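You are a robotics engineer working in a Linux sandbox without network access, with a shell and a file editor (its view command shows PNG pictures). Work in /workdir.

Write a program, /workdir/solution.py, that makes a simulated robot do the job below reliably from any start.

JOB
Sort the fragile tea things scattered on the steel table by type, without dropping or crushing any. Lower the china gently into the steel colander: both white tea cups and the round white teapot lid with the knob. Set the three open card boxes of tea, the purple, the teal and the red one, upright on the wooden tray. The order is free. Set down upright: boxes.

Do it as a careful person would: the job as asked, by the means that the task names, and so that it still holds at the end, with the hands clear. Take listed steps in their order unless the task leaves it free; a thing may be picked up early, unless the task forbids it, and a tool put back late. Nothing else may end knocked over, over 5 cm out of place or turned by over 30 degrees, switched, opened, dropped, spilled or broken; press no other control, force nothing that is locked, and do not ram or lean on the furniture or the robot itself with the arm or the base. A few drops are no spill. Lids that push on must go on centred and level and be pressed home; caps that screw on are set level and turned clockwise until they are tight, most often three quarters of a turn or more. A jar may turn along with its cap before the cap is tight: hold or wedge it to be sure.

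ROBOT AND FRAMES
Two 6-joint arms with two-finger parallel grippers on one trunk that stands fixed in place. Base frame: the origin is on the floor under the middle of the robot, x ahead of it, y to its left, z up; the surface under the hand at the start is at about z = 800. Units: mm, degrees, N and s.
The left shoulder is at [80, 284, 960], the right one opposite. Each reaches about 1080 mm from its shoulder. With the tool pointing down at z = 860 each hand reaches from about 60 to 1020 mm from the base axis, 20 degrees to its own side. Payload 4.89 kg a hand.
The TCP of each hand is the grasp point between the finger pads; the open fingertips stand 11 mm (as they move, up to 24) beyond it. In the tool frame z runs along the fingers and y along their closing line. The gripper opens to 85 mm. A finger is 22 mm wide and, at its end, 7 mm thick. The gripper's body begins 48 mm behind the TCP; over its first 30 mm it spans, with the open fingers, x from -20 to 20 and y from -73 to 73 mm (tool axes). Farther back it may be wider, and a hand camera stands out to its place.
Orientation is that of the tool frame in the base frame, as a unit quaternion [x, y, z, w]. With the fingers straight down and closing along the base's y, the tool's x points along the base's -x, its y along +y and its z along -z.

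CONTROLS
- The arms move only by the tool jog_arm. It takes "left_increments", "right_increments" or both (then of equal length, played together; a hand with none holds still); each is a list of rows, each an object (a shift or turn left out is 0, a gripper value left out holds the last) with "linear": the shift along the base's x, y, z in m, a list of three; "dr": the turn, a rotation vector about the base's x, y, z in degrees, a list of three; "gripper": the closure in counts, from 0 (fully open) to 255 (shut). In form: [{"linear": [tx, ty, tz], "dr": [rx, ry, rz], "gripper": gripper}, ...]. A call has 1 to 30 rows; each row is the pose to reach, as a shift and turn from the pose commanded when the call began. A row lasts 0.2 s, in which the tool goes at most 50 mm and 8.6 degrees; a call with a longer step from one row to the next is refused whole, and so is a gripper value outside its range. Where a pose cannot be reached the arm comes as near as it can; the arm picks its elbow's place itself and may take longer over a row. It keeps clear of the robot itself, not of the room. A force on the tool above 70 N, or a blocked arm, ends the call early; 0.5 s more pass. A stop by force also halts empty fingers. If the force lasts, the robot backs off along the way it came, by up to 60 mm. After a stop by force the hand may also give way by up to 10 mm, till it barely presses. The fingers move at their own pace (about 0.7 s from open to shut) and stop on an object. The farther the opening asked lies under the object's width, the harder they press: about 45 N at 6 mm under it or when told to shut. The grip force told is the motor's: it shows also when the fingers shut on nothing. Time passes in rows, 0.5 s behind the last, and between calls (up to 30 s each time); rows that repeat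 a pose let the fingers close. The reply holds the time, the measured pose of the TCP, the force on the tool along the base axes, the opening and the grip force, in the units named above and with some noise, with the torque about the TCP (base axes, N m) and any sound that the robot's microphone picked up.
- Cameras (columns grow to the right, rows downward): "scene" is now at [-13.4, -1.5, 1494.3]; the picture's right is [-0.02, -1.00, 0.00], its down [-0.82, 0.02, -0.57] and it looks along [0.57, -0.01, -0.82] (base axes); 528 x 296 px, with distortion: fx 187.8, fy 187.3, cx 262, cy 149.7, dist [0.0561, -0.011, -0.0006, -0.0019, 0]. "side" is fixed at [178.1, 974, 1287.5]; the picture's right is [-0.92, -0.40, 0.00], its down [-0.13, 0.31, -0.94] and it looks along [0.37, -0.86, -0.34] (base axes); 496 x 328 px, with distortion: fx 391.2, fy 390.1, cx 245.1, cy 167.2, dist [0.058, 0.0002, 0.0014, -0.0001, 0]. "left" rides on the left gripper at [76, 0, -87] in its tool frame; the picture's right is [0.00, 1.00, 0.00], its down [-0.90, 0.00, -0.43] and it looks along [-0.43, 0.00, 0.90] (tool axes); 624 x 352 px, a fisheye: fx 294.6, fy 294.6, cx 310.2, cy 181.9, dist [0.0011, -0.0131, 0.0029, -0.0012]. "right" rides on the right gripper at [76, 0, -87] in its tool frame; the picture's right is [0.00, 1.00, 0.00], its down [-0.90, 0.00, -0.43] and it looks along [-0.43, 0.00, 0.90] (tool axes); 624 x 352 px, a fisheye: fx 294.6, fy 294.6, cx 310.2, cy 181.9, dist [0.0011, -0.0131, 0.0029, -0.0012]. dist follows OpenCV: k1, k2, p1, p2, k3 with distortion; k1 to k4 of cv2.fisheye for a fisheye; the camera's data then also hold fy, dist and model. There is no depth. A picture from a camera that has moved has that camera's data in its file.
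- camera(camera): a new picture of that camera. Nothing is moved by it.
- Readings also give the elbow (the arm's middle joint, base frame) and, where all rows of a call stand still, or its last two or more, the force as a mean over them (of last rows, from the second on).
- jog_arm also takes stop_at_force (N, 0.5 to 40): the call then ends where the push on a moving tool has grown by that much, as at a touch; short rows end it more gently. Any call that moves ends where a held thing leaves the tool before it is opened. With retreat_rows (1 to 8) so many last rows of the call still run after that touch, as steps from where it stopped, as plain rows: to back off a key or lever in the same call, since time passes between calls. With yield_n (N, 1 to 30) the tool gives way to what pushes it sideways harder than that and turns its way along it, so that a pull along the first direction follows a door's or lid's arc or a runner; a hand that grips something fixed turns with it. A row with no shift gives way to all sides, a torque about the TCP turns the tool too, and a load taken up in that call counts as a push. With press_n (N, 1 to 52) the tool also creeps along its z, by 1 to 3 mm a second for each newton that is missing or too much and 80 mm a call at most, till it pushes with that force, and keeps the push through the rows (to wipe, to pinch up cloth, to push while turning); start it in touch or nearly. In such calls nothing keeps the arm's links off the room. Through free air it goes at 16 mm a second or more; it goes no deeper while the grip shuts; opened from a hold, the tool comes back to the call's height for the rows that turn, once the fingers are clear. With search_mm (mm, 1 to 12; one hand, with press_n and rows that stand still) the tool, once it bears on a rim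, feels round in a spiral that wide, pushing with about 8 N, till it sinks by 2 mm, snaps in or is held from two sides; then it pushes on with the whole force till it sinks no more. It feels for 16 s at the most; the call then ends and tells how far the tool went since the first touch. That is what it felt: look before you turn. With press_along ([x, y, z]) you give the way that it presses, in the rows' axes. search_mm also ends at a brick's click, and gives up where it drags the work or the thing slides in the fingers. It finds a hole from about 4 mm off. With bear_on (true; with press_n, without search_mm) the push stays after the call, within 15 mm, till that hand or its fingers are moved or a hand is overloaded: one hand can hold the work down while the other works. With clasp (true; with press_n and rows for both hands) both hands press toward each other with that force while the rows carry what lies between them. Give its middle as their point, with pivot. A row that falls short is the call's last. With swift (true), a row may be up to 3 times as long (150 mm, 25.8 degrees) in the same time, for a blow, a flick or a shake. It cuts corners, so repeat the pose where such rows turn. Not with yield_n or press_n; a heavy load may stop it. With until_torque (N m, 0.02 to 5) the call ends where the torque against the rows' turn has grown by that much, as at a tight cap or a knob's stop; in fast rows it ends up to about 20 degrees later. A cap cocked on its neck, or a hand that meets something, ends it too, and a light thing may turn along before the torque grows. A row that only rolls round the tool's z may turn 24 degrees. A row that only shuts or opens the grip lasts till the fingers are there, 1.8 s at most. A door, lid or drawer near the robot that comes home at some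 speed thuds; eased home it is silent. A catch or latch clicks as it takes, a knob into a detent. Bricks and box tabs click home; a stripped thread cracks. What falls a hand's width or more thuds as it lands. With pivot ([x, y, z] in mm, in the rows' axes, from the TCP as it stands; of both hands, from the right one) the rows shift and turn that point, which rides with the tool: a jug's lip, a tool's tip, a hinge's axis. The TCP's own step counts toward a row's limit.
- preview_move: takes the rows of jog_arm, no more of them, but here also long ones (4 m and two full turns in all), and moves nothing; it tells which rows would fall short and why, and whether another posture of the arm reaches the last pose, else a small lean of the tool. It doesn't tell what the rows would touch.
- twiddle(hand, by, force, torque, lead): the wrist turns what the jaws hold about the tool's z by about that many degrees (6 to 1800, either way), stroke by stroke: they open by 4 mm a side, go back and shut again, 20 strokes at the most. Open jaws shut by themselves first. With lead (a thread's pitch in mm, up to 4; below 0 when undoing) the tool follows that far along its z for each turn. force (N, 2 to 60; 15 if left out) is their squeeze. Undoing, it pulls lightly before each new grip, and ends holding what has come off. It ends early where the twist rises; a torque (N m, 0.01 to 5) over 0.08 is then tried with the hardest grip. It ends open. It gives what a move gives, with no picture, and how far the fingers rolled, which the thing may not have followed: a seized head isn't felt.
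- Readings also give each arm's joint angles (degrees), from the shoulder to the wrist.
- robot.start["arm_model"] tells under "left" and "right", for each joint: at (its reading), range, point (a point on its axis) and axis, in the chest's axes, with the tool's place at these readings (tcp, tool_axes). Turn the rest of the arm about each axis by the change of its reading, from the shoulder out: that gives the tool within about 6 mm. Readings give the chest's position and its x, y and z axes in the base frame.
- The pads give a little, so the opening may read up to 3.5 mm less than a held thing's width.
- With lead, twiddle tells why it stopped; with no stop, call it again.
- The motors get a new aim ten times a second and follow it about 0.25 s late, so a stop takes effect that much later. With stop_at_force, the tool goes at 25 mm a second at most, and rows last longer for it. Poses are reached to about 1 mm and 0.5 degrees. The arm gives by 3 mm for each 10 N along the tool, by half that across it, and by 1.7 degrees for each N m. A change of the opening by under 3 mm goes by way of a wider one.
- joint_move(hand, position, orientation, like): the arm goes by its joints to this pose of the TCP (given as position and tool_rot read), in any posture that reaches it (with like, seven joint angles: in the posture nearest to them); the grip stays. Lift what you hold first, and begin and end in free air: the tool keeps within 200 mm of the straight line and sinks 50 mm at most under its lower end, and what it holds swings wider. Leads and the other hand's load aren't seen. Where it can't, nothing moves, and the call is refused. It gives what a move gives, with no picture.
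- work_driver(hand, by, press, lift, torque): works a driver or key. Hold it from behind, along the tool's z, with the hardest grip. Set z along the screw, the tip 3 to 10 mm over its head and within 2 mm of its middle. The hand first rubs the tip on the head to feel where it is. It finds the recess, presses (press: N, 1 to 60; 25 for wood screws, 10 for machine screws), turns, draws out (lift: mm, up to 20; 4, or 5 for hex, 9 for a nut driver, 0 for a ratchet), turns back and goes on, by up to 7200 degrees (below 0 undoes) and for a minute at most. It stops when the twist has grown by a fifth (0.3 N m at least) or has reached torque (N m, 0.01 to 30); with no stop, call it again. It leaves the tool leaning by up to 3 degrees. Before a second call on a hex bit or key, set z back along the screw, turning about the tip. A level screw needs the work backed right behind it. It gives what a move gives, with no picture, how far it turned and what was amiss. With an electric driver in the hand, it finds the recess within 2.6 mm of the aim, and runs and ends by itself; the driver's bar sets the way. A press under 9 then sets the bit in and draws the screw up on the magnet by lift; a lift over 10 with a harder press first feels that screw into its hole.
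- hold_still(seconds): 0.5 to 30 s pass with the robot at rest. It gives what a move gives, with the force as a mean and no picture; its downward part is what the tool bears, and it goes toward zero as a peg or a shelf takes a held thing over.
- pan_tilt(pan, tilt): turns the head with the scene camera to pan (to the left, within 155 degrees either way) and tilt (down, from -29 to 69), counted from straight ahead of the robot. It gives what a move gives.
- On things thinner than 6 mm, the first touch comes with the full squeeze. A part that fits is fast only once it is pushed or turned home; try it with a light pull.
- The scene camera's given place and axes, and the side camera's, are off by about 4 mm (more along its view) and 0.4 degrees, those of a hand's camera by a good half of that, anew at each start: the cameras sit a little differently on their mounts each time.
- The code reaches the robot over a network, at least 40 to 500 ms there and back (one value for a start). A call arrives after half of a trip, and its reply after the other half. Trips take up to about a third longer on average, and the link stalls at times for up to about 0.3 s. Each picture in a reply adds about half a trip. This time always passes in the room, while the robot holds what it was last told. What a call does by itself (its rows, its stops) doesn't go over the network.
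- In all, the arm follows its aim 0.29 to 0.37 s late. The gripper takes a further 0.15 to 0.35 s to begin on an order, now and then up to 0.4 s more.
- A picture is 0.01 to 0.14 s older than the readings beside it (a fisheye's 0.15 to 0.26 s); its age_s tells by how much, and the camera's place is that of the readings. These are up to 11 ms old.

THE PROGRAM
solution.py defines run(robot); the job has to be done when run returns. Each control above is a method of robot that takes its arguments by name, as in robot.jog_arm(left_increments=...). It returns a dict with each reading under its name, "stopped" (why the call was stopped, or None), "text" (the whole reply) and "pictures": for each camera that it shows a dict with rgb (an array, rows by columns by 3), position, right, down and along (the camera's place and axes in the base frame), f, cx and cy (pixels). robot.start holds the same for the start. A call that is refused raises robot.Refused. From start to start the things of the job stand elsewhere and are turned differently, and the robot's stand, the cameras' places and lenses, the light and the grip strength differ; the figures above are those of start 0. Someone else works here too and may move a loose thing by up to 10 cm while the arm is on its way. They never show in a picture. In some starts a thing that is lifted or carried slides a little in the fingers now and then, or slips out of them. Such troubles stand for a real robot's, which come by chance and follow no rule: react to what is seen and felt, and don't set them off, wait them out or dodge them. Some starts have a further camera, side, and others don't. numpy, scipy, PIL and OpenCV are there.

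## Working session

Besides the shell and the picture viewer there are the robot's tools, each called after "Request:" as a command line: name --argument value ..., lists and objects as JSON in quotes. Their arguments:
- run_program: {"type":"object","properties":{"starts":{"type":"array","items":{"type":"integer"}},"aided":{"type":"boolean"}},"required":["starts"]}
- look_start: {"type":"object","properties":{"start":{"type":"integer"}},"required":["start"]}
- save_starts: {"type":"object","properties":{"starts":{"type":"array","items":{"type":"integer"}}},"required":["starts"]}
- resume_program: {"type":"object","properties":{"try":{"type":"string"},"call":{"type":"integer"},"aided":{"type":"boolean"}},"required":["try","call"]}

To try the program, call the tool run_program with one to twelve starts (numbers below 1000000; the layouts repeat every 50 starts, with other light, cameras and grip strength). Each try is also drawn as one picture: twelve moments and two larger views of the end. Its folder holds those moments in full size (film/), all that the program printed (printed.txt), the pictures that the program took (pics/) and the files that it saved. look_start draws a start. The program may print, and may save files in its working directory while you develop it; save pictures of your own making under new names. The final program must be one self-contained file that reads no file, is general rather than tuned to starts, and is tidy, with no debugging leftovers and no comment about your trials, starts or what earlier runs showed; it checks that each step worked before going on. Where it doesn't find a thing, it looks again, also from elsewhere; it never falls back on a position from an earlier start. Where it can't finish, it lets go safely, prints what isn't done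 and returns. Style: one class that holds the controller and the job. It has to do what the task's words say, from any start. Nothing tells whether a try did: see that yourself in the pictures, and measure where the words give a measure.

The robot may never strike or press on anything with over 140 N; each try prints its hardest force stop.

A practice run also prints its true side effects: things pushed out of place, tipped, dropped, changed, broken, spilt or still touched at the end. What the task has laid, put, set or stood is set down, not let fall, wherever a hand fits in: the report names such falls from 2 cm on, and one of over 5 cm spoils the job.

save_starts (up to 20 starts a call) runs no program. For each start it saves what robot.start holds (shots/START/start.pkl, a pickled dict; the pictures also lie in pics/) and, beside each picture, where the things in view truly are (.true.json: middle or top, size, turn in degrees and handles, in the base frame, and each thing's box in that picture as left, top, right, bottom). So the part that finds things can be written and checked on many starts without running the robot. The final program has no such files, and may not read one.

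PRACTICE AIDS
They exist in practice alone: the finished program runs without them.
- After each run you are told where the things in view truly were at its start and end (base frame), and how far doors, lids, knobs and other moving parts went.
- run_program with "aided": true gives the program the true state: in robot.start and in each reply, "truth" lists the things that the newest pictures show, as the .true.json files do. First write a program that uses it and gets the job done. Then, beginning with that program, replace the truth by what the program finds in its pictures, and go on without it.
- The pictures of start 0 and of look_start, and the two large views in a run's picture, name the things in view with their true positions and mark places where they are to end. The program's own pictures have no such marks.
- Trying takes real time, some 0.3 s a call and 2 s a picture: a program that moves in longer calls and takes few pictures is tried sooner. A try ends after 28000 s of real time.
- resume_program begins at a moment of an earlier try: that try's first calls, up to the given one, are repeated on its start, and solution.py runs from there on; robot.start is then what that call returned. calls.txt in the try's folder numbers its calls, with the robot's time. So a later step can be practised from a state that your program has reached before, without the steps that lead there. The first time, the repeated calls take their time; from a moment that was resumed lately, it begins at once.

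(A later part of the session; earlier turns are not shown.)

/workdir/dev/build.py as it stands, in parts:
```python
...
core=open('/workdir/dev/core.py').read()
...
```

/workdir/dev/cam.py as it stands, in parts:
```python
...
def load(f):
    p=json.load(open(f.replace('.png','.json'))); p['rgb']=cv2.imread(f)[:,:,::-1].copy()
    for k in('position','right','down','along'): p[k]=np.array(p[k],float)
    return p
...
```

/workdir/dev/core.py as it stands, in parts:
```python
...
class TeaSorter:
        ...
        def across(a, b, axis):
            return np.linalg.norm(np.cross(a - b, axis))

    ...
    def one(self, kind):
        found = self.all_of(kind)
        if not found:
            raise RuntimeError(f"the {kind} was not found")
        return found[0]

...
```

```bash
cd /workdir; ls; cat dev/core.py
```

```text
dev
pics
runs
shots
solution.py
start0
view
"""Sorts the tea things: the china goes into the colander, the tea boxes onto the tray.

A hand's pose is (x, y, z, yaw, lean) in mm and degrees. At yaw 0 the fingers close along y and
the camera is on the robot's side; a positive lean swings the fingertips toward the camera's side.
"""
from types import SimpleNamespace

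import cv2
import numpy as np
from scipy.signal import fftconvolve
from scipy.spatial.transform import Rotation

TABLE = 800.0
TRAY_FLOOR = TABLE + 9
BOWL_FLOOR = TABLE + 22
BOWL_RIM = TABLE + 125
CLEAR = TABLE + 200  # a hand at this height passes over everything in the work area

# Half length, half width and height of each kind of thing.
SIZE = {
    "box": (70, 33, 78),
    "cup": (37.5, 37.5, 69),
    "lid": (43, 43, 40),
    "tray": (230, 155, 62),
    "colander": (150, 118, 125),
}
# Hand, opening on approach, width where it is gripped and how far under that width to close.
GRIP = {
    "box": ("right", 84, 65.3, 3.7),
    "cup": ("left", 85, 74.2, 4.0),
    "lid": ("left", 42, 19.2, 4.0),
}
BOX_COLOURS = ("purple", "teal", "red")
PARK = {"left": (470, 540, 1130, 0, 0), "right": (470, -480, 1130, 0, 0)}
# Pairs of poses (left, right) from which the hand cameras cover the table.
SURVEY = (
    ((500, 440, 1180, 0, 12), (480, 0, 1180, 0, 12)),
    ((780, 520, 1150, 0, 0), (760, -170, 1150, 0, 0)),
    ((760, 200, 1150, 0, 0), (700, -340, 1180, 0, 0)),
    ((520, 190, 1180, 0, 12), (520, -330, 1200, 0, 12)),
)
SURVEY_SHIFTS = ((0, 0, 0), (-50, 70, 20), (30, -60, -30))


class TeaSorter:
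    def __init__(self, robot):
        self.robot = robot
        self.state = robot.start
        self.arm = {hand: self.arm_geometry(hand) for hand in PARK}
        self.pose = {hand: np.zeros(5) for hand in PARK}
        self.aim = {}
        for hand in PARK:
            self.adopt_measured_pose(hand)
        self.things = []
        self.held = None
        self.in_bowl = []
        self.failed_grasps = []
        self.surveys = 0

    # ------------------------------------------------------------------ geometry

    @staticmethod
    def wrap(angle, period=360):
        return (angle + period / 2) % period - period / 2

    @staticmethod
    def heading(angle):
        return np.array([np.cos(np.radians(angle)), np.sin(np.radians(angle))])

    @staticmethod
    def tool_axes(pose):
        """The tool's x, y and z axes in the base frame, as columns."""
        (cy, cl), (sy, sl) = np.cos(np.radians(pose[3:5])), np.sin(np.radians(pose[3:5]))
        return np.array([[-cy * cl, -sy, -cy * sl], [-sy * cl, cy, -sy * sl], [sl, 0, -cl]])

    @staticmethod
    def fingertip(gap):
        """How far the fingertips stand beyond the TCP at this opening."""
        return float(np.interp(gap, (0, 20, 42, 65, 75, 85), (24, 23.5, 22, 18, 15.5, 11)))

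    @staticmethod
    def at_height(pose, z):
        return np.array([pose[0], pose[1], z, pose[3], pose[4]])

    def arm_geometry(self, hand):
        model = self.robot.start["arm_model"][hand]
        point = np.array(model["point"]) + self.state["chest position"]
        tcp = np.array(model["tcp"]) + self.state["chest position"]
        side = np.array(model["axis"][1])

        def across(a, b, axis):
            return np.linalg.norm(np.cross(a - b, axis))

        return SimpleNamespace(
            shoulder=np.array([point[0][0], point[0][1], point[1][2]]),
            length=across(point[3], point[1], side) + across(point[4], point[3], side),
            offset=(point[5] - point[0]) @ side,
            wrist=across(point[6], point[5], side),
            tool=across(tcp, point[5], np.array(model["axis"][5])),
            roll_limit=model["range"][6][1],
        )

    def arm_slack(self, hand, pose):
        """What is left of the arm's length (mm) and of the last joint's range (degrees)."""
        arm, axes = self.arm[hand], self.tool_axes(pose)
        centre = pose[:3] - arm.tool * axes[:, 2] - arm.shoulder
        radius = max(np.hypot(*centre[:2]), abs(arm.offset) + 1)
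        plane = np.degrees(np.arctan2(centre[1], centre[0]) - np.arcsin(arm.offset / radius))
        side = np.append(self.heading(plane + 90), 0)
        link = np.cross(axes[:, 2], side)
        link /= np.linalg.norm(link)
        stretch = np.linalg.norm(centre - arm.wrist * link - arm.offset * side)
        roll = np.degrees(np.arctan2(-link @ axes[:, 1], -link @ axes[:, 0]))
        roll = pose[3] - plane + self.wrap(roll - pose[3] + plane)
        return arm.length - 10 - stretch, arm.roll_limit - 7 - abs(roll)

    def reaches(self, hand, *poses):
        return all(min(self.arm_slack(hand, pose)) >= 0 for pose in poses)

    def within_reach(self, hand, pose):
        """The pose, drawn toward the shoulder as far as the arm's length demands."""
        pose = np.array(pose, float)
        inward = self.arm[hand].shoulder[:2] - pose[:2]
        inward /= np.linalg.norm(inward)
        for _ in range(4):
            pose[:2] -= inward * min(self.arm_slack(hand, pose)[0] + 2, 0)
        return pose

    def gripper_points(self, pose, gap):
        """Points on the outside of the fingers, their linkage and the camera."""
        half, tip = gap / 2, self.fingertip(gap)
        finger = ((11, half, tip), (11, half + 8, tip), (11, half + 15, tip - 8), (11, half + 15, tip - 38),
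                  (14, half + 35, tip - 46), (20, 75, -72), (20, 75, -90))
        points = [(sx * x, sy * y, z) for x, y, z in finger for sx in (-1, 0, 1) for sy in (-1, 1)]
        points += [(x, y, z) for x, z in ((92, -79), (103, -100), (65, -92), (-56, -78)) for y in (-18, 18)]
        return pose[:3] + np.array(points) @ self.tool_axes(pose).T

    def outside(self, thing, points):
        """Distance of points from a thing's outline, seen from above; negative within it."""
        offset = np.atleast_2d(points)[:, :2] - thing.xy
        along, across = abs(offset @ self.heading(thing.yaw)), abs(offset @ self.heading(thing.yaw + 90))
        length, width, _ = SIZE[thing.kind]
        if thing.kind in ("box", "tray"):
            return np.maximum(along - length, across - width)
        round_part = np.hypot(along, across) - width
        if thing.kind == "colander":
            return np.minimum(round_part, np.maximum(along - length, across - 38))
        return round_part

    def clearance(self, points, things):
        gaps = [np.maximum(self.outside(t, points), points[:, 2] - t.base - SIZE[t.kind][2]).min() for t in things]
        return min(gaps, default=np.inf)

    def bowl_clearance(self, points):
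        """Least distance of points inside or above the colander from its wall and rim."""
        radius = np.linalg.norm(points[:, :2] - self.one("colander").xy, axis=1)
        wall = np.interp(points[:, 2] - TABLE, (22, 47, 75, 105), (56, 81, 99, 108))
        return np.maximum(wall - radius, points[:, 2] - BOWL_RIM).min()

    # ------------------------------------------------------------------ motion

    def adopt_measured_pose(self, hand):
        position = np.array(self.state[hand + "_position"], float)
        turn = Rotation.from_quat(self.state[hand + "_tool_rot"])
        axes, old_yaw = turn.as_matrix(), self.pose[hand][3]
        yaw = old_yaw + self.wrap(np.degrees(np.arctan2(-axes[0, 1], axes[1, 1])) - old_yaw)
        self.pose[hand] = np.array([*position, yaw, np.degrees(np.arctan2(axes[2, 0], -axes[2, 2]))])
        self.aim[hand] = position, turn

    def note_pose(self, hand, pose):
        self.pose[hand] = np.array(pose, float)
        self.aim[hand] = self.pose[hand][:3].copy(), Rotation.from_matrix(self.tool_axes(pose))

    def error(self, hand):
        return self.state[hand + "_position"] - self.pose[hand][:3]

    @staticmethod
    def counts(gap):
        return int(np.clip(round(3 * (85.2 - gap)), 0, 255))

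    def jog(self, **arguments):
        self.state = self.robot.jog_arm(**arguments)

    def play(self, paths, gap=None, force=None):
        """Runs the hands along their lists of poses. Tells whether they got to the end."""
        for first in range(0, len(next(iter(paths.values()))), 30):
            arguments = {} if force is None else {"stop_at_force": force}
            parts = {hand: np.array(path[first:first + 30]) for hand, path in paths.items()}
            for hand, part in parts.items():
                position, turn = self.aim[hand]
                rows = [{"linear": ((pose[:3] - position) / 1000).tolist(),
                         "dr": (Rotation.from_matrix(self.tool_axes(pose)) * turn.inv()).as_rotvec(degrees=True).tolist()}
                        for pose in part]
                if gap is not None:
                    rows[0]["gripper"] = self.counts(gap)
                arguments[hand + "_increments"] = rows
            self.jog(**arguments)
            arrived = not self.state["stopped"]
            for hand, part in parts.items():
                if self.state["stopped"]:
                    corners = np.vstack([self.pose[hand], part])
                    line = np.linspace(corners[:-1], corners[1:], 20).reshape(-1, 5)
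                    part = line[[np.linalg.norm(line[:, :3] - self.state[hand + "_position"], axis=1).argmin()]]
                self.note_pose(hand, part[-1])
                if np.linalg.norm(self.error(hand)) > 9:
                    self.adopt_measured_pose(hand)
                    arrived = False
            if not arrived:
                return False
        return True

    def glide(self, goals, gap=None, step=38):
        """Smooth move of one or both hands through free air."""
        ways = {hand: np.array(goal, float) - self.pose[hand] for hand, goal in goals.items()}
        rows = max(max(np.linalg.norm(way[:3]) / step, np.hypot(*way[3:]) / 7.5) for way in ways.values())
        share = np.linspace(0, 1, int(1.5 * rows) + 3)[1:]
        share = np.append(share * share * (3 - 2 * share), 1)
        paths = {hand: [self.within_reach(hand, self.pose[hand] + s * way) for s in share] for hand, way in ways.items()}
        if not self.play(paths, gap):
            raise RuntimeError(self.state["stopped"] or "the arm fell short")

    def creep(self, hand, goal, force, slow_for=0):
        """Straight move that ends at a touch, slower over its last slow_for mm. True if nothing was touched."""
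        way = np.array(goal, float) - self.pose[hand]
        length = max(np.linalg.norm(way[:3]), 1)
        quick = max(length - slow_for, 0)
        marks = np.concatenate([np.arange(0, quick, 5.0), np.arange(quick, length, 2.0), [length]])[1:]
        return self.play({hand: [self.pose[hand] + way * mark / length for mark in marks]}, force=force)

    def trim(self, hand):
        """Takes what the arm is off its aim out of the next move."""
        self.aim[hand] = np.array(self.state[hand + "_position"], float), self.aim[hand][1]

    def set_gap(self, hand, gap):
        self.jog(**{hand + "_increments": [{"gripper": self.counts(gap)}]})

    def rise(self, hand, z=CLEAR, step=38):
        if self.pose[hand][2] < z - 3:
            self.glide({hand: self.at_height(self.pose[hand], z)}, step=step)

    def travel(self, hand, goal, gap=None):
        self.rise(hand)
        self.glide({hand: goal}, gap)

    def park(self, hand):
        if np.linalg.norm(self.pose[hand][:3] - PARK[hand][:3]) > 30:
            self.travel(hand, PARK[hand])

#VISION

    # ------------------------------------------------------------------ planning

    def all_of(self, kind):
        return [thing for thing in self.things if thing.kind == kind]

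    def one(self, kind):
        found = self.all_of(kind)
        if not found:
            raise RuntimeError(f"the {kind} was not found")
        return found[0]

    def grasp_pose(self, thing, yaw, lean, shift=0):
        """Pose of the hand round a box's middle, a cup's rim or the lid's knob."""
        if thing.kind == "lid":
            height, in_tool = 33.5, (-0.1 * lean, 0, self.fingertip(19) - 9 + 0.06 * abs(lean))
        elif thing.kind == "cup":
            height, in_tool = 69, (0, 0, -12)
        else:
            height, in_tool = 60, (0, 0, 0)
        pose = np.array([*(thing.xy + shift * self.heading(yaw)), thing.base + height, yaw, lean])
        pose[:3] -= self.tool_axes(pose) @ in_tool
        return pose

    def grasps(self, thing, leans):
        """The reachable grasps of a thing, each with a rating of how free and simple it is."""
        hand, wide = GRIP[thing.kind][:2]
        others = [other for other in self.things if other is not thing]
        if thing.kind == "box":
            turns = self.wrap(thing.yaw, 180) + np.array([-180, 0, 180])
            choices = [(yaw, shift, gap) for yaw in turns for shift in (0, -12, 12, -24, 24) for gap in (wide, wide - 6)]
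        else:
            choices = [(yaw, 0, wide) for yaw in range(-210, 181, 10)]
        for lean in leans:
            for yaw, shift, gap in choices:
                pose = self.grasp_pose(thing, yaw, lean, shift)
                if not self.reaches(hand, pose, self.at_height(pose, pose[2] + 70)):
                    continue
                room = self.clearance(self.gripper_points(pose, gap), others)
                rating = min(room, 10) + 0.1 * min(room, 30) - 0.2 * abs(shift) - 0.6 * (wide - gap) - 0.12 * abs(lean)
                rating -= 0.008 * abs(yaw - self.pose[hand][3])
                rating -= 6 * sum(np.linalg.norm((pose - failed) / (15, 15, 30, 25, 12)) < 1 and gap == failed_gap
                                  for failed, failed_gap in self.failed_grasps)
                yield SimpleNamespace(pose=pose, gap=gap, shift=shift, room=room, rating=rating)

    def bowl_spot(self, kind):
        """Where the next piece is to stand in the colander: the lid to one side, the cups along the other."""
        bowl = self.one("colander")
        outward = bowl.xy - self.arm["left"].shoulder[:2]
        outward /= np.linalg.norm(outward)
        sideways = np.array([-outward[1], outward[0]])
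        if kind == "lid":
            return bowl.xy - 21 * sideways
        return bowl.xy + 23 * sideways + (-40 if "cup" in self.in_bowl else 40) * outward

    def bowl_poses(self, kind, lean):
        """The reachable ways of standing a piece, held at this lean, on its spot in the colander."""
        piece = SimpleNamespace(kind=kind, xy=self.bowl_spot(kind), base=BOWL_FLOOR)
        for yaw in range(-210, 181, 10):
            pose = self.grasp_pose(piece, yaw, lean)
            if self.reaches("left", pose, self.at_height(pose, CLEAR - 10)):
                room = self.bowl_clearance(self.gripper_points(pose + (0, 0, 6, 0, 0), GRIP[kind][1]))
                if kind == "cup":
                    pads = pose[:2] + np.outer((-48, 48), self.heading(yaw + 90))
                    other = 2 * (self.one("colander").xy + 0) - piece.xy
                    if "cup" in self.in_bowl:
                        room = min(room, np.linalg.norm(pads - self.first_cup, axis=1).min() - 50)
                yield SimpleNamespace(pose=pose, room=room, rating=min(room, 10) + 0.1 * min(room, 30))

    def plan(self, thing):
        """The best grasp; for china, one whose lean also lets the arm reach into the colander."""
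        if thing.kind == "box":
            options = list(self.grasps(thing, (0, 12, -12, 22, -22, 32, -32)))
        else:
            options = []
            for lean in (0, 10, 18, 25, 32, 40):
                places = list(self.bowl_poses(thing.kind, lean))
                for grasp in self.grasps(thing, (lean,)) if places else ():
                    grasp.rating += max(p.rating - 0.008 * abs(p.pose[3] - grasp.pose[3]) for p in places)
                    options.append(grasp)
        if not options:
            raise RuntimeError(f"the {thing.name} is out of reach")
        return max(options, key=lambda grasp: grasp.rating)

    def tray_pose(self, grasp):
        """Pose that stands the held box across the tray, on the free place farthest to the right."""
        tray = self.one("tray")
        boxes = [box for box in self.all_of("box") if box is not self.held]
        across = self.wrap(tray.yaw + 90, 180)
        options = []
        for along in np.arange(-130, 131, 10):
            xy = tray.xy + along * self.heading(across + 90)
            for yaw in across + np.array([-180, 0, 180]):
                spot = SimpleNamespace(kind="box", xy=xy, base=TRAY_FLOOR)
                pose = self.grasp_pose(spot, yaw, grasp.pose[4], grasp.shift)
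                outline = [(*(xy + a * self.heading(yaw) + b * self.heading(yaw + 90)), TRAY_FLOOR)
                           for a in np.linspace(-70, 70, 7) for b in (-58, 0, 58)]
                if self.reaches("right", pose, self.at_height(pose, CLEAR)):
                    room = self.clearance(np.array(outline), boxes)
                    options.append((min(room, 28) - 0.02 * along - 0.002 * abs(yaw - self.pose["right"][3]), room, pose))
        _, room, pose = max(options, key=lambda option: option[0], default=(0, -1, None))
        if room < 0:
            raise RuntimeError("there is no free place on the tray")
        return pose

    def bowl_pose(self, grasp):
        options = list(self.bowl_poses(self.held.kind, grasp.pose[4]))
        if not options:
            raise RuntimeError("the colander is out of reach")
        return max(options, key=lambda p: p.rating - 0.008 * abs(p.pose[3] - self.pose["left"][3])).pose

    # ------------------------------------------------------------------ handling

    def holds(self, thing):
        hand, _, width, _ = GRIP[thing.kind]
        return self.state[hand + "_gripper_force"] > 4 and abs(self.state[hand + "_finger_gap"] - width) < 4

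    def check_hold(self):
        if not self.holds(self.held):
            raise RuntimeError(f"the {self.held.name} is not in the fingers")

    def approach(self, thing):
        """Brings the open hand just above the thing, following it if it has been moved."""
        hand = GRIP[thing.kind][0]
        for _ in range(4):
            grasp = self.plan(thing)
            self.travel(hand, self.at_height(grasp.pose, CLEAR + 10), gap=85)
            if self.refind(thing, hand, 130) > 25:
                continue
            grasp = self.plan(thing)
            above = self.at_height(grasp.pose, thing.base + SIZE[thing.kind][2] + 45)
            if abs(above[3] - self.pose[hand][3]) > 15 or abs(above[4] - self.pose[hand][4]) > 5:
                self.glide({hand: self.at_height(above, CLEAR + 10)})
            self.glide({hand: above}, gap=grasp.gap, step=25)
            if self.refind(thing, hand, 40) > 10:
                continue
            yaw = above[3] + (self.wrap(thing.yaw - above[3], 180) if thing.kind == "box" else 0)
            if abs(yaw - above[3]) < 8:
                grasp.pose = self.grasp_pose(thing, yaw, above[4], grasp.shift)
                return grasp
        raise RuntimeError(f"the {thing.name} does not stay in one place")

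    def pick(self, thing):
        hand, _, width, squeeze = GRIP[thing.kind]
        grasp = self.approach(thing)
        self.trim(hand)
        start = self.at_height(grasp.pose, self.pose[hand][2] - 5)
        path = np.linspace(start, grasp.pose, int((start[2] - grasp.pose[2]) / 4) + 2)
        if not self.play({hand: path}, force=3):
            self.failed_grasps.append((grasp.pose, grasp.gap))
            raise RuntimeError(f"the fingers met something on the way down to the {thing.name}")
        self.set_gap(hand, width - squeeze)
        if self.state[hand + "_gripper_force"] < 12:
            self.set_gap(hand, min(self.state[hand + "_finger_gap"], width) - squeeze - 0.5)
        if not self.holds(thing):
            self.failed_grasps.append((grasp.pose, grasp.gap))
            raise RuntimeError(f"the fingers did not close on the {thing.name}")
        self.held = thing
        return grasp

    def carry_height(self, hand, grasp, goal):
        """Height of the hand at which the held thing clears all that lies along its way."""
        way = np.linspace(self.pose[hand][:2], goal[:2], 30)
        tops = [other.base + SIZE[other.kind][2] for other in self.things
                if other is not self.held and self.outside(other, way).min() < SIZE[self.held.kind][0] + 35]
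        return max(tops, default=TABLE + 70) + 22 + grasp.pose[2] - self.held.base

    def place(self, grasp):
        thing = self.held
        hand = GRIP[thing.kind][0]
        home, find_pose = ("tray", self.tray_pose) if thing.kind == "box" else ("colander", self.bowl_pose)
        goal = find_pose(grasp)
        for _ in range(3):
            self.rise(hand, self.carry_height(hand, grasp, goal), step=22)
            self.check_hold()
            self.glide({hand: self.at_height(goal, self.pose[hand][2])}, step=30)
            self.check_hold()
            moved = self.refind(self.one(home), hand, 130)
            goal = find_pose(grasp)
            if moved < 20:
                break
        if np.linalg.norm(goal[:2] - self.pose[hand][:2]) > 4 or abs(goal[3] - self.pose[hand][3]) > 2:
            self.glide({hand: self.at_height(goal, self.pose[hand][2])}, step=25)
        self.trim(hand)
        self.note_start = self.pose[hand].copy()
        self.pose[hand][[0, 1, 3, 4]] = goal[[0, 1, 3, 4]]
        leeway = 22 if thing.kind == "cup" else 10
        self.creep(hand, self.at_height(goal, goal[2] - 6), 1.5, slow_for=leeway + 14)
        self.check_hold()
        self.set_height = self.pose[hand][2] - goal[2]
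        if self.pose[hand][2] > goal[2] + leeway:
            raise RuntimeError(f"the {thing.name} met something above the floor of the {home}")
        self.release(hand)
        if thing.kind == "box":
            thing.xy, thing.yaw, thing.base = goal[:2] - grasp.shift * self.heading(goal[3]), goal[3], TRAY_FLOOR
            self.refind(thing, hand, 40)
        else:
            if thing.kind == "cup":
                self.first_cup = self.bowl_spot("cup")
            self.things = [other for other in self.things if other is not thing]
            self.in_bowl.append(thing.kind)
            self.look(hand)

    def release(self, hand):
        """Opens the fingers and draws them up and clear."""
        self.set_gap(hand, GRIP[self.held.kind][1])
        self.held = None
        self.glide({hand: self.at_height(self.pose[hand], self.pose[hand][2] + 45)}, step=10)
        self.rise(hand, CLEAR + 20)

    def recover(self):
        """After a mishap: sets down what is still held where it came from and frees both hands."""
        if self.held is not None and self.holds(self.held):
            thing, hand = self.held, GRIP[self.held.kind][0]
            pose = self.grasp.pose
            self.rise(hand, step=22)
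            self.glide({hand: self.at_height(pose, CLEAR)}, step=30)
            self.creep(hand, self.at_height(pose, pose[2] - 6), 1.5, slow_for=20)
            self.release(hand)
        self.held = None
        for hand in PARK:
            if self.pose[hand][2] < CLEAR - 3:
                self.set_gap(hand, 85)
                self.rise(hand, step=20)

    # ------------------------------------------------------------------ the job

    def on_tray(self, box):
        return bool(self.all_of("tray")) and self.outside(self.one("tray"), box.xy)[0] < -30

    def waiting(self):
        """The things still on the table, in the order in which they are taken."""
        boxes = [box for box in self.all_of("box") if not self.on_tray(box)]
        return boxes or self.all_of("lid") or self.all_of("cup")

    def sort_all(self):
        while self.waiting():
            thing = max(self.waiting(), key=lambda candidate: min(self.plan(candidate).room, 10))
            self.park("left" if thing.kind == "box" else "right")
            self.grasp = self.pick(thing)
            self.place(self.grasp)

    def run(self):
        for _ in range(6):
            try:
                self.survey()
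                if not self.waiting():
                    break
                self.sort_all()
            except RuntimeError as trouble:
                print("Trouble:", trouble)
                self.recover()


def run(robot):
    TeaSorter(robot).run()
```

```bash
cd /workdir; cat dev/vision_truth.py; echo ------; cat dev/spy.py; echo ------; cat dev/build.py; echo -----; cat dev/cam.py; echo ----; cat dev/data.py; echo ----; cat dev/fuse.py; echo ----; cat dev/plantest.py; echo; echo -----; cat dev/mont.py; ls runs; nproc
```

```text
    def look(self, hand):
        reply = self.robot.camera(camera=hand)
        return reply["pictures"][hand]

    def truth_things(self):
        names={'tea box':'box','tea cup':'cup','teapot lid':'lid','colander':'colander','wooden tray':'tray'}
        return [SimpleNamespace(kind=names[t['name']],name=names[t['name']],xy=np.array(t['centre'][:2]),yaw=t['yaw'],base=t['foot_top_z'][0],tilt=t['tilt']) for t in self.robot.truth if t['name'] in names]

    def survey(self):
        for hand in PARK:
            self.rise(hand)
        shift = np.array([*SURVEY_SHIFTS[self.surveys % len(SURVEY_SHIFTS)], 0, 0])
        self.surveys += 1
        seen=[]
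        for left, right in SURVEY:
            self.glide({"left": left + shift, "right": right + shift}, gap=85)
            for h in PARK:
                self.look(h)
                for t in self.truth_things():
                    seen=[s for s in seen if not(s.kind==t.kind and (t.kind in('lid','tray','colander') or np.linalg.norm(s.xy-t.xy)<50))]+[t]
        bowl=[t for t in seen if t.kind=='colander'][0]
        self.things=[t for t in seen if not(t.kind in('cup','lid') and np.linalg.norm(t.xy-bowl.xy)<100)]
        for t in seen:
            if t.tilt>5 or t.kind in('cup','lid'): print('  survey',t.kind,t.xy,t.xy-bowl.xy,t.base,t.tilt)

    def refind(self, thing, hand, radius):
        self.look(hand)
        c=[t for t in self.truth_things() if t.kind==thing.kind and np.linalg.norm(t.xy-thing.xy)<radius]
        if not c: raise RuntimeError('lost '+thing.name)
        t=min(c,key=lambda t:np.linalg.norm(t.xy-thing.xy))
        d=np.linalg.norm(t.xy-thing.xy)
        thing.xy,thing.yaw=t.xy,t.yaw
        return d
------


# ---------------------------------------------------------------- practice only
import json, sys
class Spy:
    def __init__(s,robot):
        s.r=robot; s.start=robot.start; s.Refused=robot.Refused; s.truth=robot.start.get('truth',[]); s.log=[]; s.job=None; s.last=robot.start; s.seen={}
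    def note(s,r):
        if 'left_position' in r: s.last=r
        if r.get('truth'): s.truth=r['truth']
        return r
    def who(s):
        f=sys._getframe(2); n=[]
        while f and len(n)<5:
            if f.f_code.co_name not in('jog','play','look','<listcomp>','<genexpr>','run','sort_all','<module>'): n.append(f.f_code.co_name)
            f=f.f_back
        return '<'.join(x for x in n if not x.startswith('_'))
    def jog_arm(s,**k):
        r=s.note(s.r.jog_arm(**k)); s.n=getattr(s,'n',0)+1
        for h in('left','right'):
            if h+'_increments' in k:
                ex={a:b for a,b in r.items() if not(a.startswith(('left','right','stopped','chest','head')) or a in('text','truth','pictures','time_s'))}
                near=[(t['name'],t['centre'],t['yaw'],t['tilt']) for t in r.get('truth',[]) if t['name'] in('tea box','tea cup','teapot lid') and np.linalg.norm(np.subtract(t['centre'],r[h+'_position']))<75]
                print(f"  #{s.n} {r['time_s']} {s.who()} {h[0]} {r[h+'_position']} F{r[h+'_force']} gap {r[h+'_finger_gap']} g {r[h+'_gripper_force']} q {r[h+'_joint angles'][3]},{r[h+'_joint angles'][6]}",(r['stopped'] or '').replace("the force on the tool changed by as much as was asked; the commanded pose now lies on the row's line, as far along as the tool got",'touch'),ex or '',near or '')
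        return r
    def camera(s,camera):
        r=s.note(s.r.camera(camera=camera)); j=s.job; h=camera; s.n=getattr(s,'n',0)+1
        s.log.append(dict(cam=h,tag=s.who(),pos=list(map(float,r['pictures'][h]['position'])),truth=r.get('truth',[]),gap=s.last.get(h+'_finger_gap'),tcp=s.last.get(h+'_position'),rot=s.last.get(h+'_tool_rot'),held=j.held.kind if j.held else None,t=s.last['time_s'],
            pose=list(j.pose[h]) if h in j.pose else None))
        json.dump(s.log,open('log.json','w'))
        return r
    def __getattr__(s,n):
        f=getattr(s.r,n)
        def g(**k):
            s.n=getattr(s,'n',0)+1
            return s.note(f(**k))
        return g
def run(robot):
    spy=Spy(robot); job=TeaSorter(spy); spy.job=job
    def trace(name):
        f=getattr(job,name)
        def g(*a,**k):
            try: r=f(*a,**k)
            finally:
                if name=='place': print('PLACED set height',round(getattr(job,'set_height',-99),1))
            if name=='approach': print('GRASP',a[0].name,r.pose.round(1),'gap',r.gap,'shift',r.shift,'room',round(r.room,1))
            if name=='refind': print('REFIND' if r<8 else 'REFIND MOVED',a[0].name,a[0].xy.round(1),round(a[0].yaw,1),'by',round(r,1),'score',round(getattr(a[0],'score',0),2))
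            if name=='survey': print('SURVEY',[(t.name,*t.xy.round().tolist(),round(t.yaw),round(getattr(t,'score',0),2)) for t in job.things],job.in_bowl)
            return r
        setattr(job,name,g)
    for n in('place','approach','refind','survey'): trace(n)
    job.run()
------
import sys
core=open('/workdir/dev/core.py').read()
if '#VISION' in core: core=core.replace('#VISION\n',open('/workdir/dev/'+sys.argv[1]).read())
if 'spy' in sys.argv: core+=open('/workdir/dev/spy.py').read()
open('/workdir/solution.py','w').write(core)
-----
import numpy as np, cv2, json
def load(f):
    p=json.load(open(f.replace('.png','.json'))); p['rgb']=cv2.imread(f)[:,:,::-1].copy()
    for k in('position','right','down','along'): p[k]=np.array(p[k],float)
    return p
def project(p,X):
    d=np.asarray(X,float)-p['position']
    x,y,z=d@p['right'],d@p['down'],d@p['along']
    k=p['dist']
    if p['model']=='fisheye':
        r=np.hypot(x,y)+1e-9; t=np.arctan2(r,z); t2=t*t
        s=t*(1+t2*(k[0]+t2*(k[1]+t2*(k[2]+t2*k[3]))))/r
        u,v=x*s,y*s
    else:
        x,y=x/z,y/z; r2=x*x+y*y; s=1+r2*(k[0]+r2*(k[1]+r2*k[4]))
        u=x*s+2*k[2]*x*y+k[3]*(r2+2*x*x); v=y*s+k[2]*(r2+2*y*y)+2*k[3]*x*y
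    return np.stack([p['cx']+p['f']*u,p['cy']+p['fy']*v],-1)
def rect(p,o,a,b,ra,rb,res,grid=10,gain=1.0):
    A=np.arange(ra[0],ra[1],res); Bv=np.arange(rb[0],rb[1],res)
    X=np.array(o,float)+A[None,:,None]*np.array(a,float)+Bv[:,None,None]*np.array(b,float)
    uv=project(p,X).astype(np.float32)
    im=cv2.remap(p['rgb'][:,:,::-1].copy(),uv[...,0],uv[...,1],cv2.INTER_CUBIC)
    im=(255*(im/255.)**(1/gain)).astype(np.uint8)
    if grid:
        ov=im.copy()
        for t in range(int(np.ceil(ra[0]/grid))*grid,int(ra[1]),grid):
            cv2.line(ov,(int((t-ra[0])/res),0),(int((t-ra[0])/res),im.shape[0]),(0,0,255) if t%(5*grid)==0 else(0,255,0),1)
        for t in range(int(np.ceil(rb[0]/grid))*grid,int(rb[1]),grid):
            cv2.line(ov,(0,int((t-rb[0])/res)),(im.shape[1],int((t-rb[0])/res)),(0,0,255) if t%(5*grid)==0 else(0,255,0),1)
        im=cv2.addWeighted(im,.75,ov,.25,0)
    return im
----
import json, glob, os, numpy as np, sys
sys.path.insert(0,'/workdir/dev')
from cam import *
def runlog(d):
    L=json.load(open(d+'/log.json'))
    fs=sorted((f for f in glob.glob(d+'/pics/*.png') if not os.path.basename(f).startswith('000_')),key=lambda f:int(os.path.basename(f).split('_')[0]))
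    out=[]
    for e,f in zip(L,fs):
        e['file']=f; out.append(e)
    return out
----
import sys; sys.path.insert(0,'dev')
from data import *
L=[e for e in runlog(sys.argv[1]) if e['tag']=='survey']
V=[load(e['file']) for e in L]
res=2
xs=np.arange(300,1250,res); ys=np.arange(-700,850,res)
X,Y=np.meshgrid(xs,ys,indexing='ij')
m=np.zeros((352,624),np.uint8); cv2.circle(m,(310,182),305,255,-1)
cv2.fillPoly(m,[np.array([[40,352],[75,280],[150,255],[180,218],[215,218],[222,275],[205,352]]),np.array([[580,352],[545,280],[470,255],[440,218],[400,218],[395,275],[415,352]])],0)
outs=[]
for z in (869,1000):
    acc=0;W=0;F=0;mx=0
    for p in V:
        P=np.stack([X,Y,np.full(X.shape,z)],-1)
        uv=project(p,P).astype(np.float32)
        im=cv2.remap(p['rgb'][:,:,::-1].astype(np.float32),uv[...,0],uv[...,1],cv2.INTER_LINEAR)
        ok=cv2.erode(cv2.remap(m,uv[...,0],uv[...,1],cv2.INTER_NEAREST),np.ones((7,7)))>0
        d=P-p['position']; w=ok*(-d[...,2]/np.linalg.norm(d,axis=-1))**4
        hp=cv2.GaussianBlur(im,(0,0),.7)-cv2.GaussianBlur(im,(0,0),3)
        g=cv2.Sobel(hp,-1,0,1)/8+1j*cv2.Sobel(hp,-1,1,0)/8
        f=(g*g).sum(-1)/((abs(g)**2).sum(-1)+3*1.0**2)
        F=F+f*w; acc=acc+im*w[...,None]; W=W+w; mx=np.maximum(mx,im.max(-1)*ok)
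    W=W+1e-3
    a=(acc/W[...,None]).astype(np.uint8)
    b=(abs(F/W)*255).astype(np.uint8) if z==869 else np.clip(mx*2,0,255).astype(np.uint8)
    outs.append(np.hstack([a,cv2.cvtColor(b,cv2.COLOR_GRAY2BGR)]))
cv2.imwrite('view/a.png',np.vstack(outs))
----
import pickle, json, glob, sys, time, numpy as np, runpy
from types import SimpleNamespace as NS
M=runpy.run_path('/workdir/solution.py')
names={'tea box':'box','tea cup':'cup','teapot lid':'lid','colander':'colander','wooden tray':'tray'}
for s in range(20):
    d=pickle.load(open(f'shots/{s}/start.pkl','rb'))
    th={}
    for f in glob.glob(f'shots/{s}/pics/*.true.json'):
        for t in json.load(open(f))['things']: th[(t['name'],tuple(t['centre']))]=t
    J=M['TeaSorter'](NS(start=d))
    if s==0:
        print(J.arm)
        for h in('left','right'): print(J.arm_slack(h,J.pose[h]),d[h+'_joint angles'])
    J.things=[NS(kind=names[t['name']],name=names[t['name']],xy=np.array(t['centre'][:2]),yaw=t['yaw'],base=800) for t in th.values() if t['name'] in names]
    o=[]; t0=time.time()
    while J.waiting():
        t=max(J.waiting(),key=lambda c:min(J.plan(c).room,10)); g=J.plan(t); J.held=t; h='right' if t.kind=='box' else 'left'
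        J.pose[h]=g.pose
        if t.kind=='box':
            p=J.tray_pose(g); t.xy=p[:2]; t.yaw=p[3]; t.base=809; o.append(f'B y{g.pose[3]:.0f} l{g.pose[4]:.0f} s{g.shift} g{g.gap} r{g.room:.0f}')
        else:
            p=J.bowl_pose(g); r=[q.room for q in J.bowl_poses(t.kind,p[4]) if q.pose[3]==p[3]][0]
            J.first_cup=J.bowl_spot('cup'); J.in_bowl.append(t.kind); J.things=[x for x in J.things if x is not t]; o.append(f'{t.kind} y{g.pose[3]:.0f} l{g.pose[4]:.0f} r{g.room:.0f}>y{p[3]:.0f} r{r:.0f}')
        J.pose[h]=p; J.held=None
    print(s,' | '.join(o),round(time.time()-t0,1))

-----
import sys, cv2, numpy as np
out=sys.argv[1]; cols=int(sys.argv[2]); sc=float(sys.argv[3])
ims=[cv2.imread(f) for f in sys.argv[4:]]
ims=[cv2.resize(i,None,fx=sc,fy=sc,interpolation=cv2.INTER_CUBIC if sc>1 else cv2.INTER_AREA) for i in ims]
h=max(i.shape[0] for i in ims); w=max(i.shape[1] for i in ims)
rows=(len(ims)+cols-1)//cols
M=np.zeros((rows*h,cols*w,3),np.uint8)
for k,i in enumerate(ims):
    M[k//cols*h:k//cols*h+i.shape[0],k%cols*w:k%cols*w+i.shape[1]]=i
cv2.imwrite(out,M)
002_start0
003_start0
004_start0
005_start0
005_start1
005_start2
2
```

```bash
cd /workdir; python3 - <<'E'
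import pickle, numpy as np
d=pickle.load(open('shots/0/start.pkl','rb'))
m=d['arm_model']['left']
for k in m: print(k, np.round(m[k],3).tolist() if not isinstance(m[k],str) else m[k])
E
python3 - <<'E'
import re
s=open('/workdir/dev/core.py').read()
s=s.replace('wrist=across(point[6], point[5], side),','wrist=across(point[6], point[5], np.array(model["axis"][6])),')
s=s.replace('''                    other = 2 * (self.one("colander").xy + 0) - piece.xy\n''','')
s=s.replace('''        self.note_start = self.pose[hand].copy()\n''','')
open('/workdir/dev/core.py','w').write(s)
E
python3 dev/build.py vision_truth.py spy; python3 dev/plantest.py
```

```text
at [-8.46, -5.67, 0.0, 89.98, 84.31, 90.0, -8.46]
range [[-170.0, 170.0], [-95.0, 112.0], [0.0, 0.0], [2.0, 164.0], [-66.0, 273.0], [-170.0, 170.0], [-175.0, 175.0]]
point [[60.0, 420.0, 0.0], [80.3, 283.5, 0.0], [80.3, 283.5, 0.0], [19.5, 406.9, 422.9], [405.3, 464.3, 461.8], [424.0, 338.6, 461.8], [522.9, 353.3, 361.8]]
axis [[0.0, 0.0, -1.0], [-0.147, 0.989, 0.0], [0.0, 0.0, 0.0], [-0.147, 0.989, 0.0], [0.147, -0.989, 0.0], [0.989, 0.147, 0.0], [0.0, 0.0, 1.0]]
{'left': namespace(shoulder=array([ 60.1, 419.9, 960. ]), length=np.float64(816.9432716203089), offset=np.float64(-134.05713999999998), wrist=np.float64(99.98649908862694), tool=np.float64(241.99482371112074), roll_limit=175.0), 'right': namespace(shoulder=array([  60.1, -420.1,  960. ]), length=np.float64(816.981107132369), offset=np.float64(133.98796000000007), wrist=np.float64(100.0393442153126), tool=np.float64(241.9698323252404), roll_limit=175.0)}
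(np.float64(228.69092774013336), np.float64(159.5367104877792)) [-8.5, -5.7, 0.0, 90.0, 84.3, 90.0, -8.5]
(np.float64(202.03236831878428), np.float64(144.32142155146573)) [23.7, 1.2, 0.0, 84.6, 85.8, 90.0, 23.7]
0 B y-82 l0 s0 g84 r29 | B y13 l0 s0 g84 r21 | B y75 l0 s0 g84 r41 | lid y0 l0 r41>y0 r23 | cup y-140 l18 r201>y-170 r11 | cup y-170 l10 r92>y-50 r9 4.2
1 B y18 l0 s0 g84 r52 | B y83 l0 s0 g84 r36 | B y16 l0 s0 g84 r33 | lid y-10 l10 r29>y90 r25 | cup y-140 l18 r176>y-170 r14 | cup y-160 l0 r78>y-50 r9 3.7
2 B y-6 l0 s0 g84 r69 | B y0 l-12 s0 g84 r13 | B y32 l0 s0 g84 r33 | lid y0 l10 r52>y130 r19 | cup y-160 l25 r60>y-180 r15 | cup y-50 l10 r140>y120 r6 3.2
3 B y89 l0 s0 g84 r23 | B y70 l0 s0 g84 r88 | B y90 l0 s0 g84 r19 | lid y0 l0 r51>y0 r23 | cup y0 l0 r50>y10 r8 | cup y-50 l10 r77>y-50 r11 4.1
4 B y30 l0 s0 g84 r17 | B y3 l0 s0 g84 r61 | B y81 l0 s0 g84 r39 | lid y-60 l0 r30>y-60 r23 | cup y-150 l18 r120>y-170 r11 | cup y-170 l18 r36>y-60 r11 3.6
5 B y4 l0 s0 g84 r17 | B y82 l0 s0 g84 r56 | B y84 l0 s0 g84 r4 | lid y40 l10 r33>y90 r23 | cup y-150 l18 r164>y-170 r11 | cup y-170 l0 r74>y-50 r7 3.4
6 B y40 l0 s0 g84 r45 | B y85 l0 s0 g84 r14 | B y-5 l0 s0 g84 r42 | lid y0 l10 r33>y70 r26 | cup y-150 l18 r213>y-180 r12 | cup y-170 l10 r60>y-60 r10 3.2
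7 B y27 l0 s0 g84 r62 | B y-10 l-12 s0 g84 r56 | B y81 l0 s0 g84 r55 | lid y0 l10 r36>y90 r25 | cup y-140 l18 r159>y-170 r14 | cup y-170 l0 r45>y-50 r9 2.6
8 B y-39 l0 s0 g84 r90 | B y27 l0 s0 g84 r42 | B y26 l0 s0 g84 r30 | lid y50 l10 r30>y110 r19 | cup y-50 l18 r320>y-180 r12 | cup y-170 l0 r32>y-60 r7 2.9
9 B y1 l0 s0 g84 r63 | B y39 l0 s0 g84 r36 | B y-90 l12 s0 g84 r11 | lid y0 l0 r71>y0 r23 | cup y-150 l10 r55>y-170 r11 | cup y-160 l10 r132>y-50 r11 3.7
10 B y-89 l0 s0 g84 r31 | B y-95 l0 s0 g84 r13 | B y-7 l0 s0 g84 r10 | lid y10 l10 r57>y140 r19 | cup y-140 l25 r189>y-170 r13 | cup y-40 l10 r158>y120 r5 2.7
11 B y1 l0 s0 g84 r37 | B y-25 l12 s0 g84 r10 | B y-90 l0 s0 g84 r27 | lid y10 l10 r54>y140 r19 | cup y-160 l25 r67>y-170 r13 | cup y-160 l10 r83>y120 r5 2.8
12 B y-1 l0 s0 g84 r65 | B y50 l0 s0 g84 r68 | B y-10 l0 s0 g84 r54 | lid y0 l0 r63>y0 r23 | cup y-150 l10 r70>y-170 r10 | cup y-40 l10 r17>y-50 r10 3.0
13 B y-10 l0 s0 g84 r24 | B y2 l0 s0 g84 r77 | B y77 l0 s0 g84 r17 | lid y0 l0 r40>y0 r23 | cup y-140 l10 r228>y-170 r12 | cup y-170 l0 r32>y-50 r10 3.7
14 B y77 l0 s0 g84 r68 | B y-60 l0 s0 g84 r29 | B y-32 l0 s0 g84 r33 | lid y0 l0 r37>y0 r23 | cup y-160 l10 r49>y-170 r10 | cup y-160 l10 r32>y-50 r10 3.5
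15 B y87 l0 s0 g84 r26 | B y-12 l0 s0 g84 r55 | B y-90 l0 s0 g84 r17 | lid y40 l10 r36>y70 r26 | cup y60 l18 r32>y-180 r12 | cup y-180 l10 r43>y-60 r10 3.4
16 B y-90 l0 s24 g84 r13 | B y-137 l0 s0 g84 r39 | B y-44 l0 s0 g84 r63 | lid y0 l0 r41>y0 r23 | cup y-160 l10 r44>y-170 r10 | cup y-170 l10 r114>y-50 r10 3.2
17 B y-3 l0 s0 g84 r67 | B y51 l0 s0 g84 r64 | B y75 l0 s0 g84 r61 | lid y120 l18 r29>y120 r14 | cup y-50 l32 r192>y-170 r15 | cup y-160 l10 r36>y130 r5 3.0
18 B y-90 l0 s0 g84 r14 | B y-90 l0 s0 g84 r33 | B y-7 l0 s0 g84 r0 | lid y50 l10 r30>y90 r24 | cup y-140 l18 r201>y-170 r12 | cup y-170 l0 r52>y-50 r8 3.3
19 B y-89 l0 s0 g84 r38 | B y66 l0 s0 g84 r38 | B y14 l0 s0 g84 r24 | lid y0 l0 r32>y0 r23 | cup y-140 l10 r223>y-170 r10 | cup y-170 l10 r68>y-50 r10 3.3Traceback (most recent call last):
  File "<stdin>", line 4, in <module>
    return _wrapfunc(a, 'round', decimals=decimals, out=out)
    return _wrapit(obj, method, *args, **kwds)
    result = getattr(arr, method)(*args, **kwds)
numpy._core._exceptions._UFuncOutputCastingError: Cannot cast ufunc 'multiply' output from dtype('float64') to dtype('bool') with casting rule 'same_kind'
```

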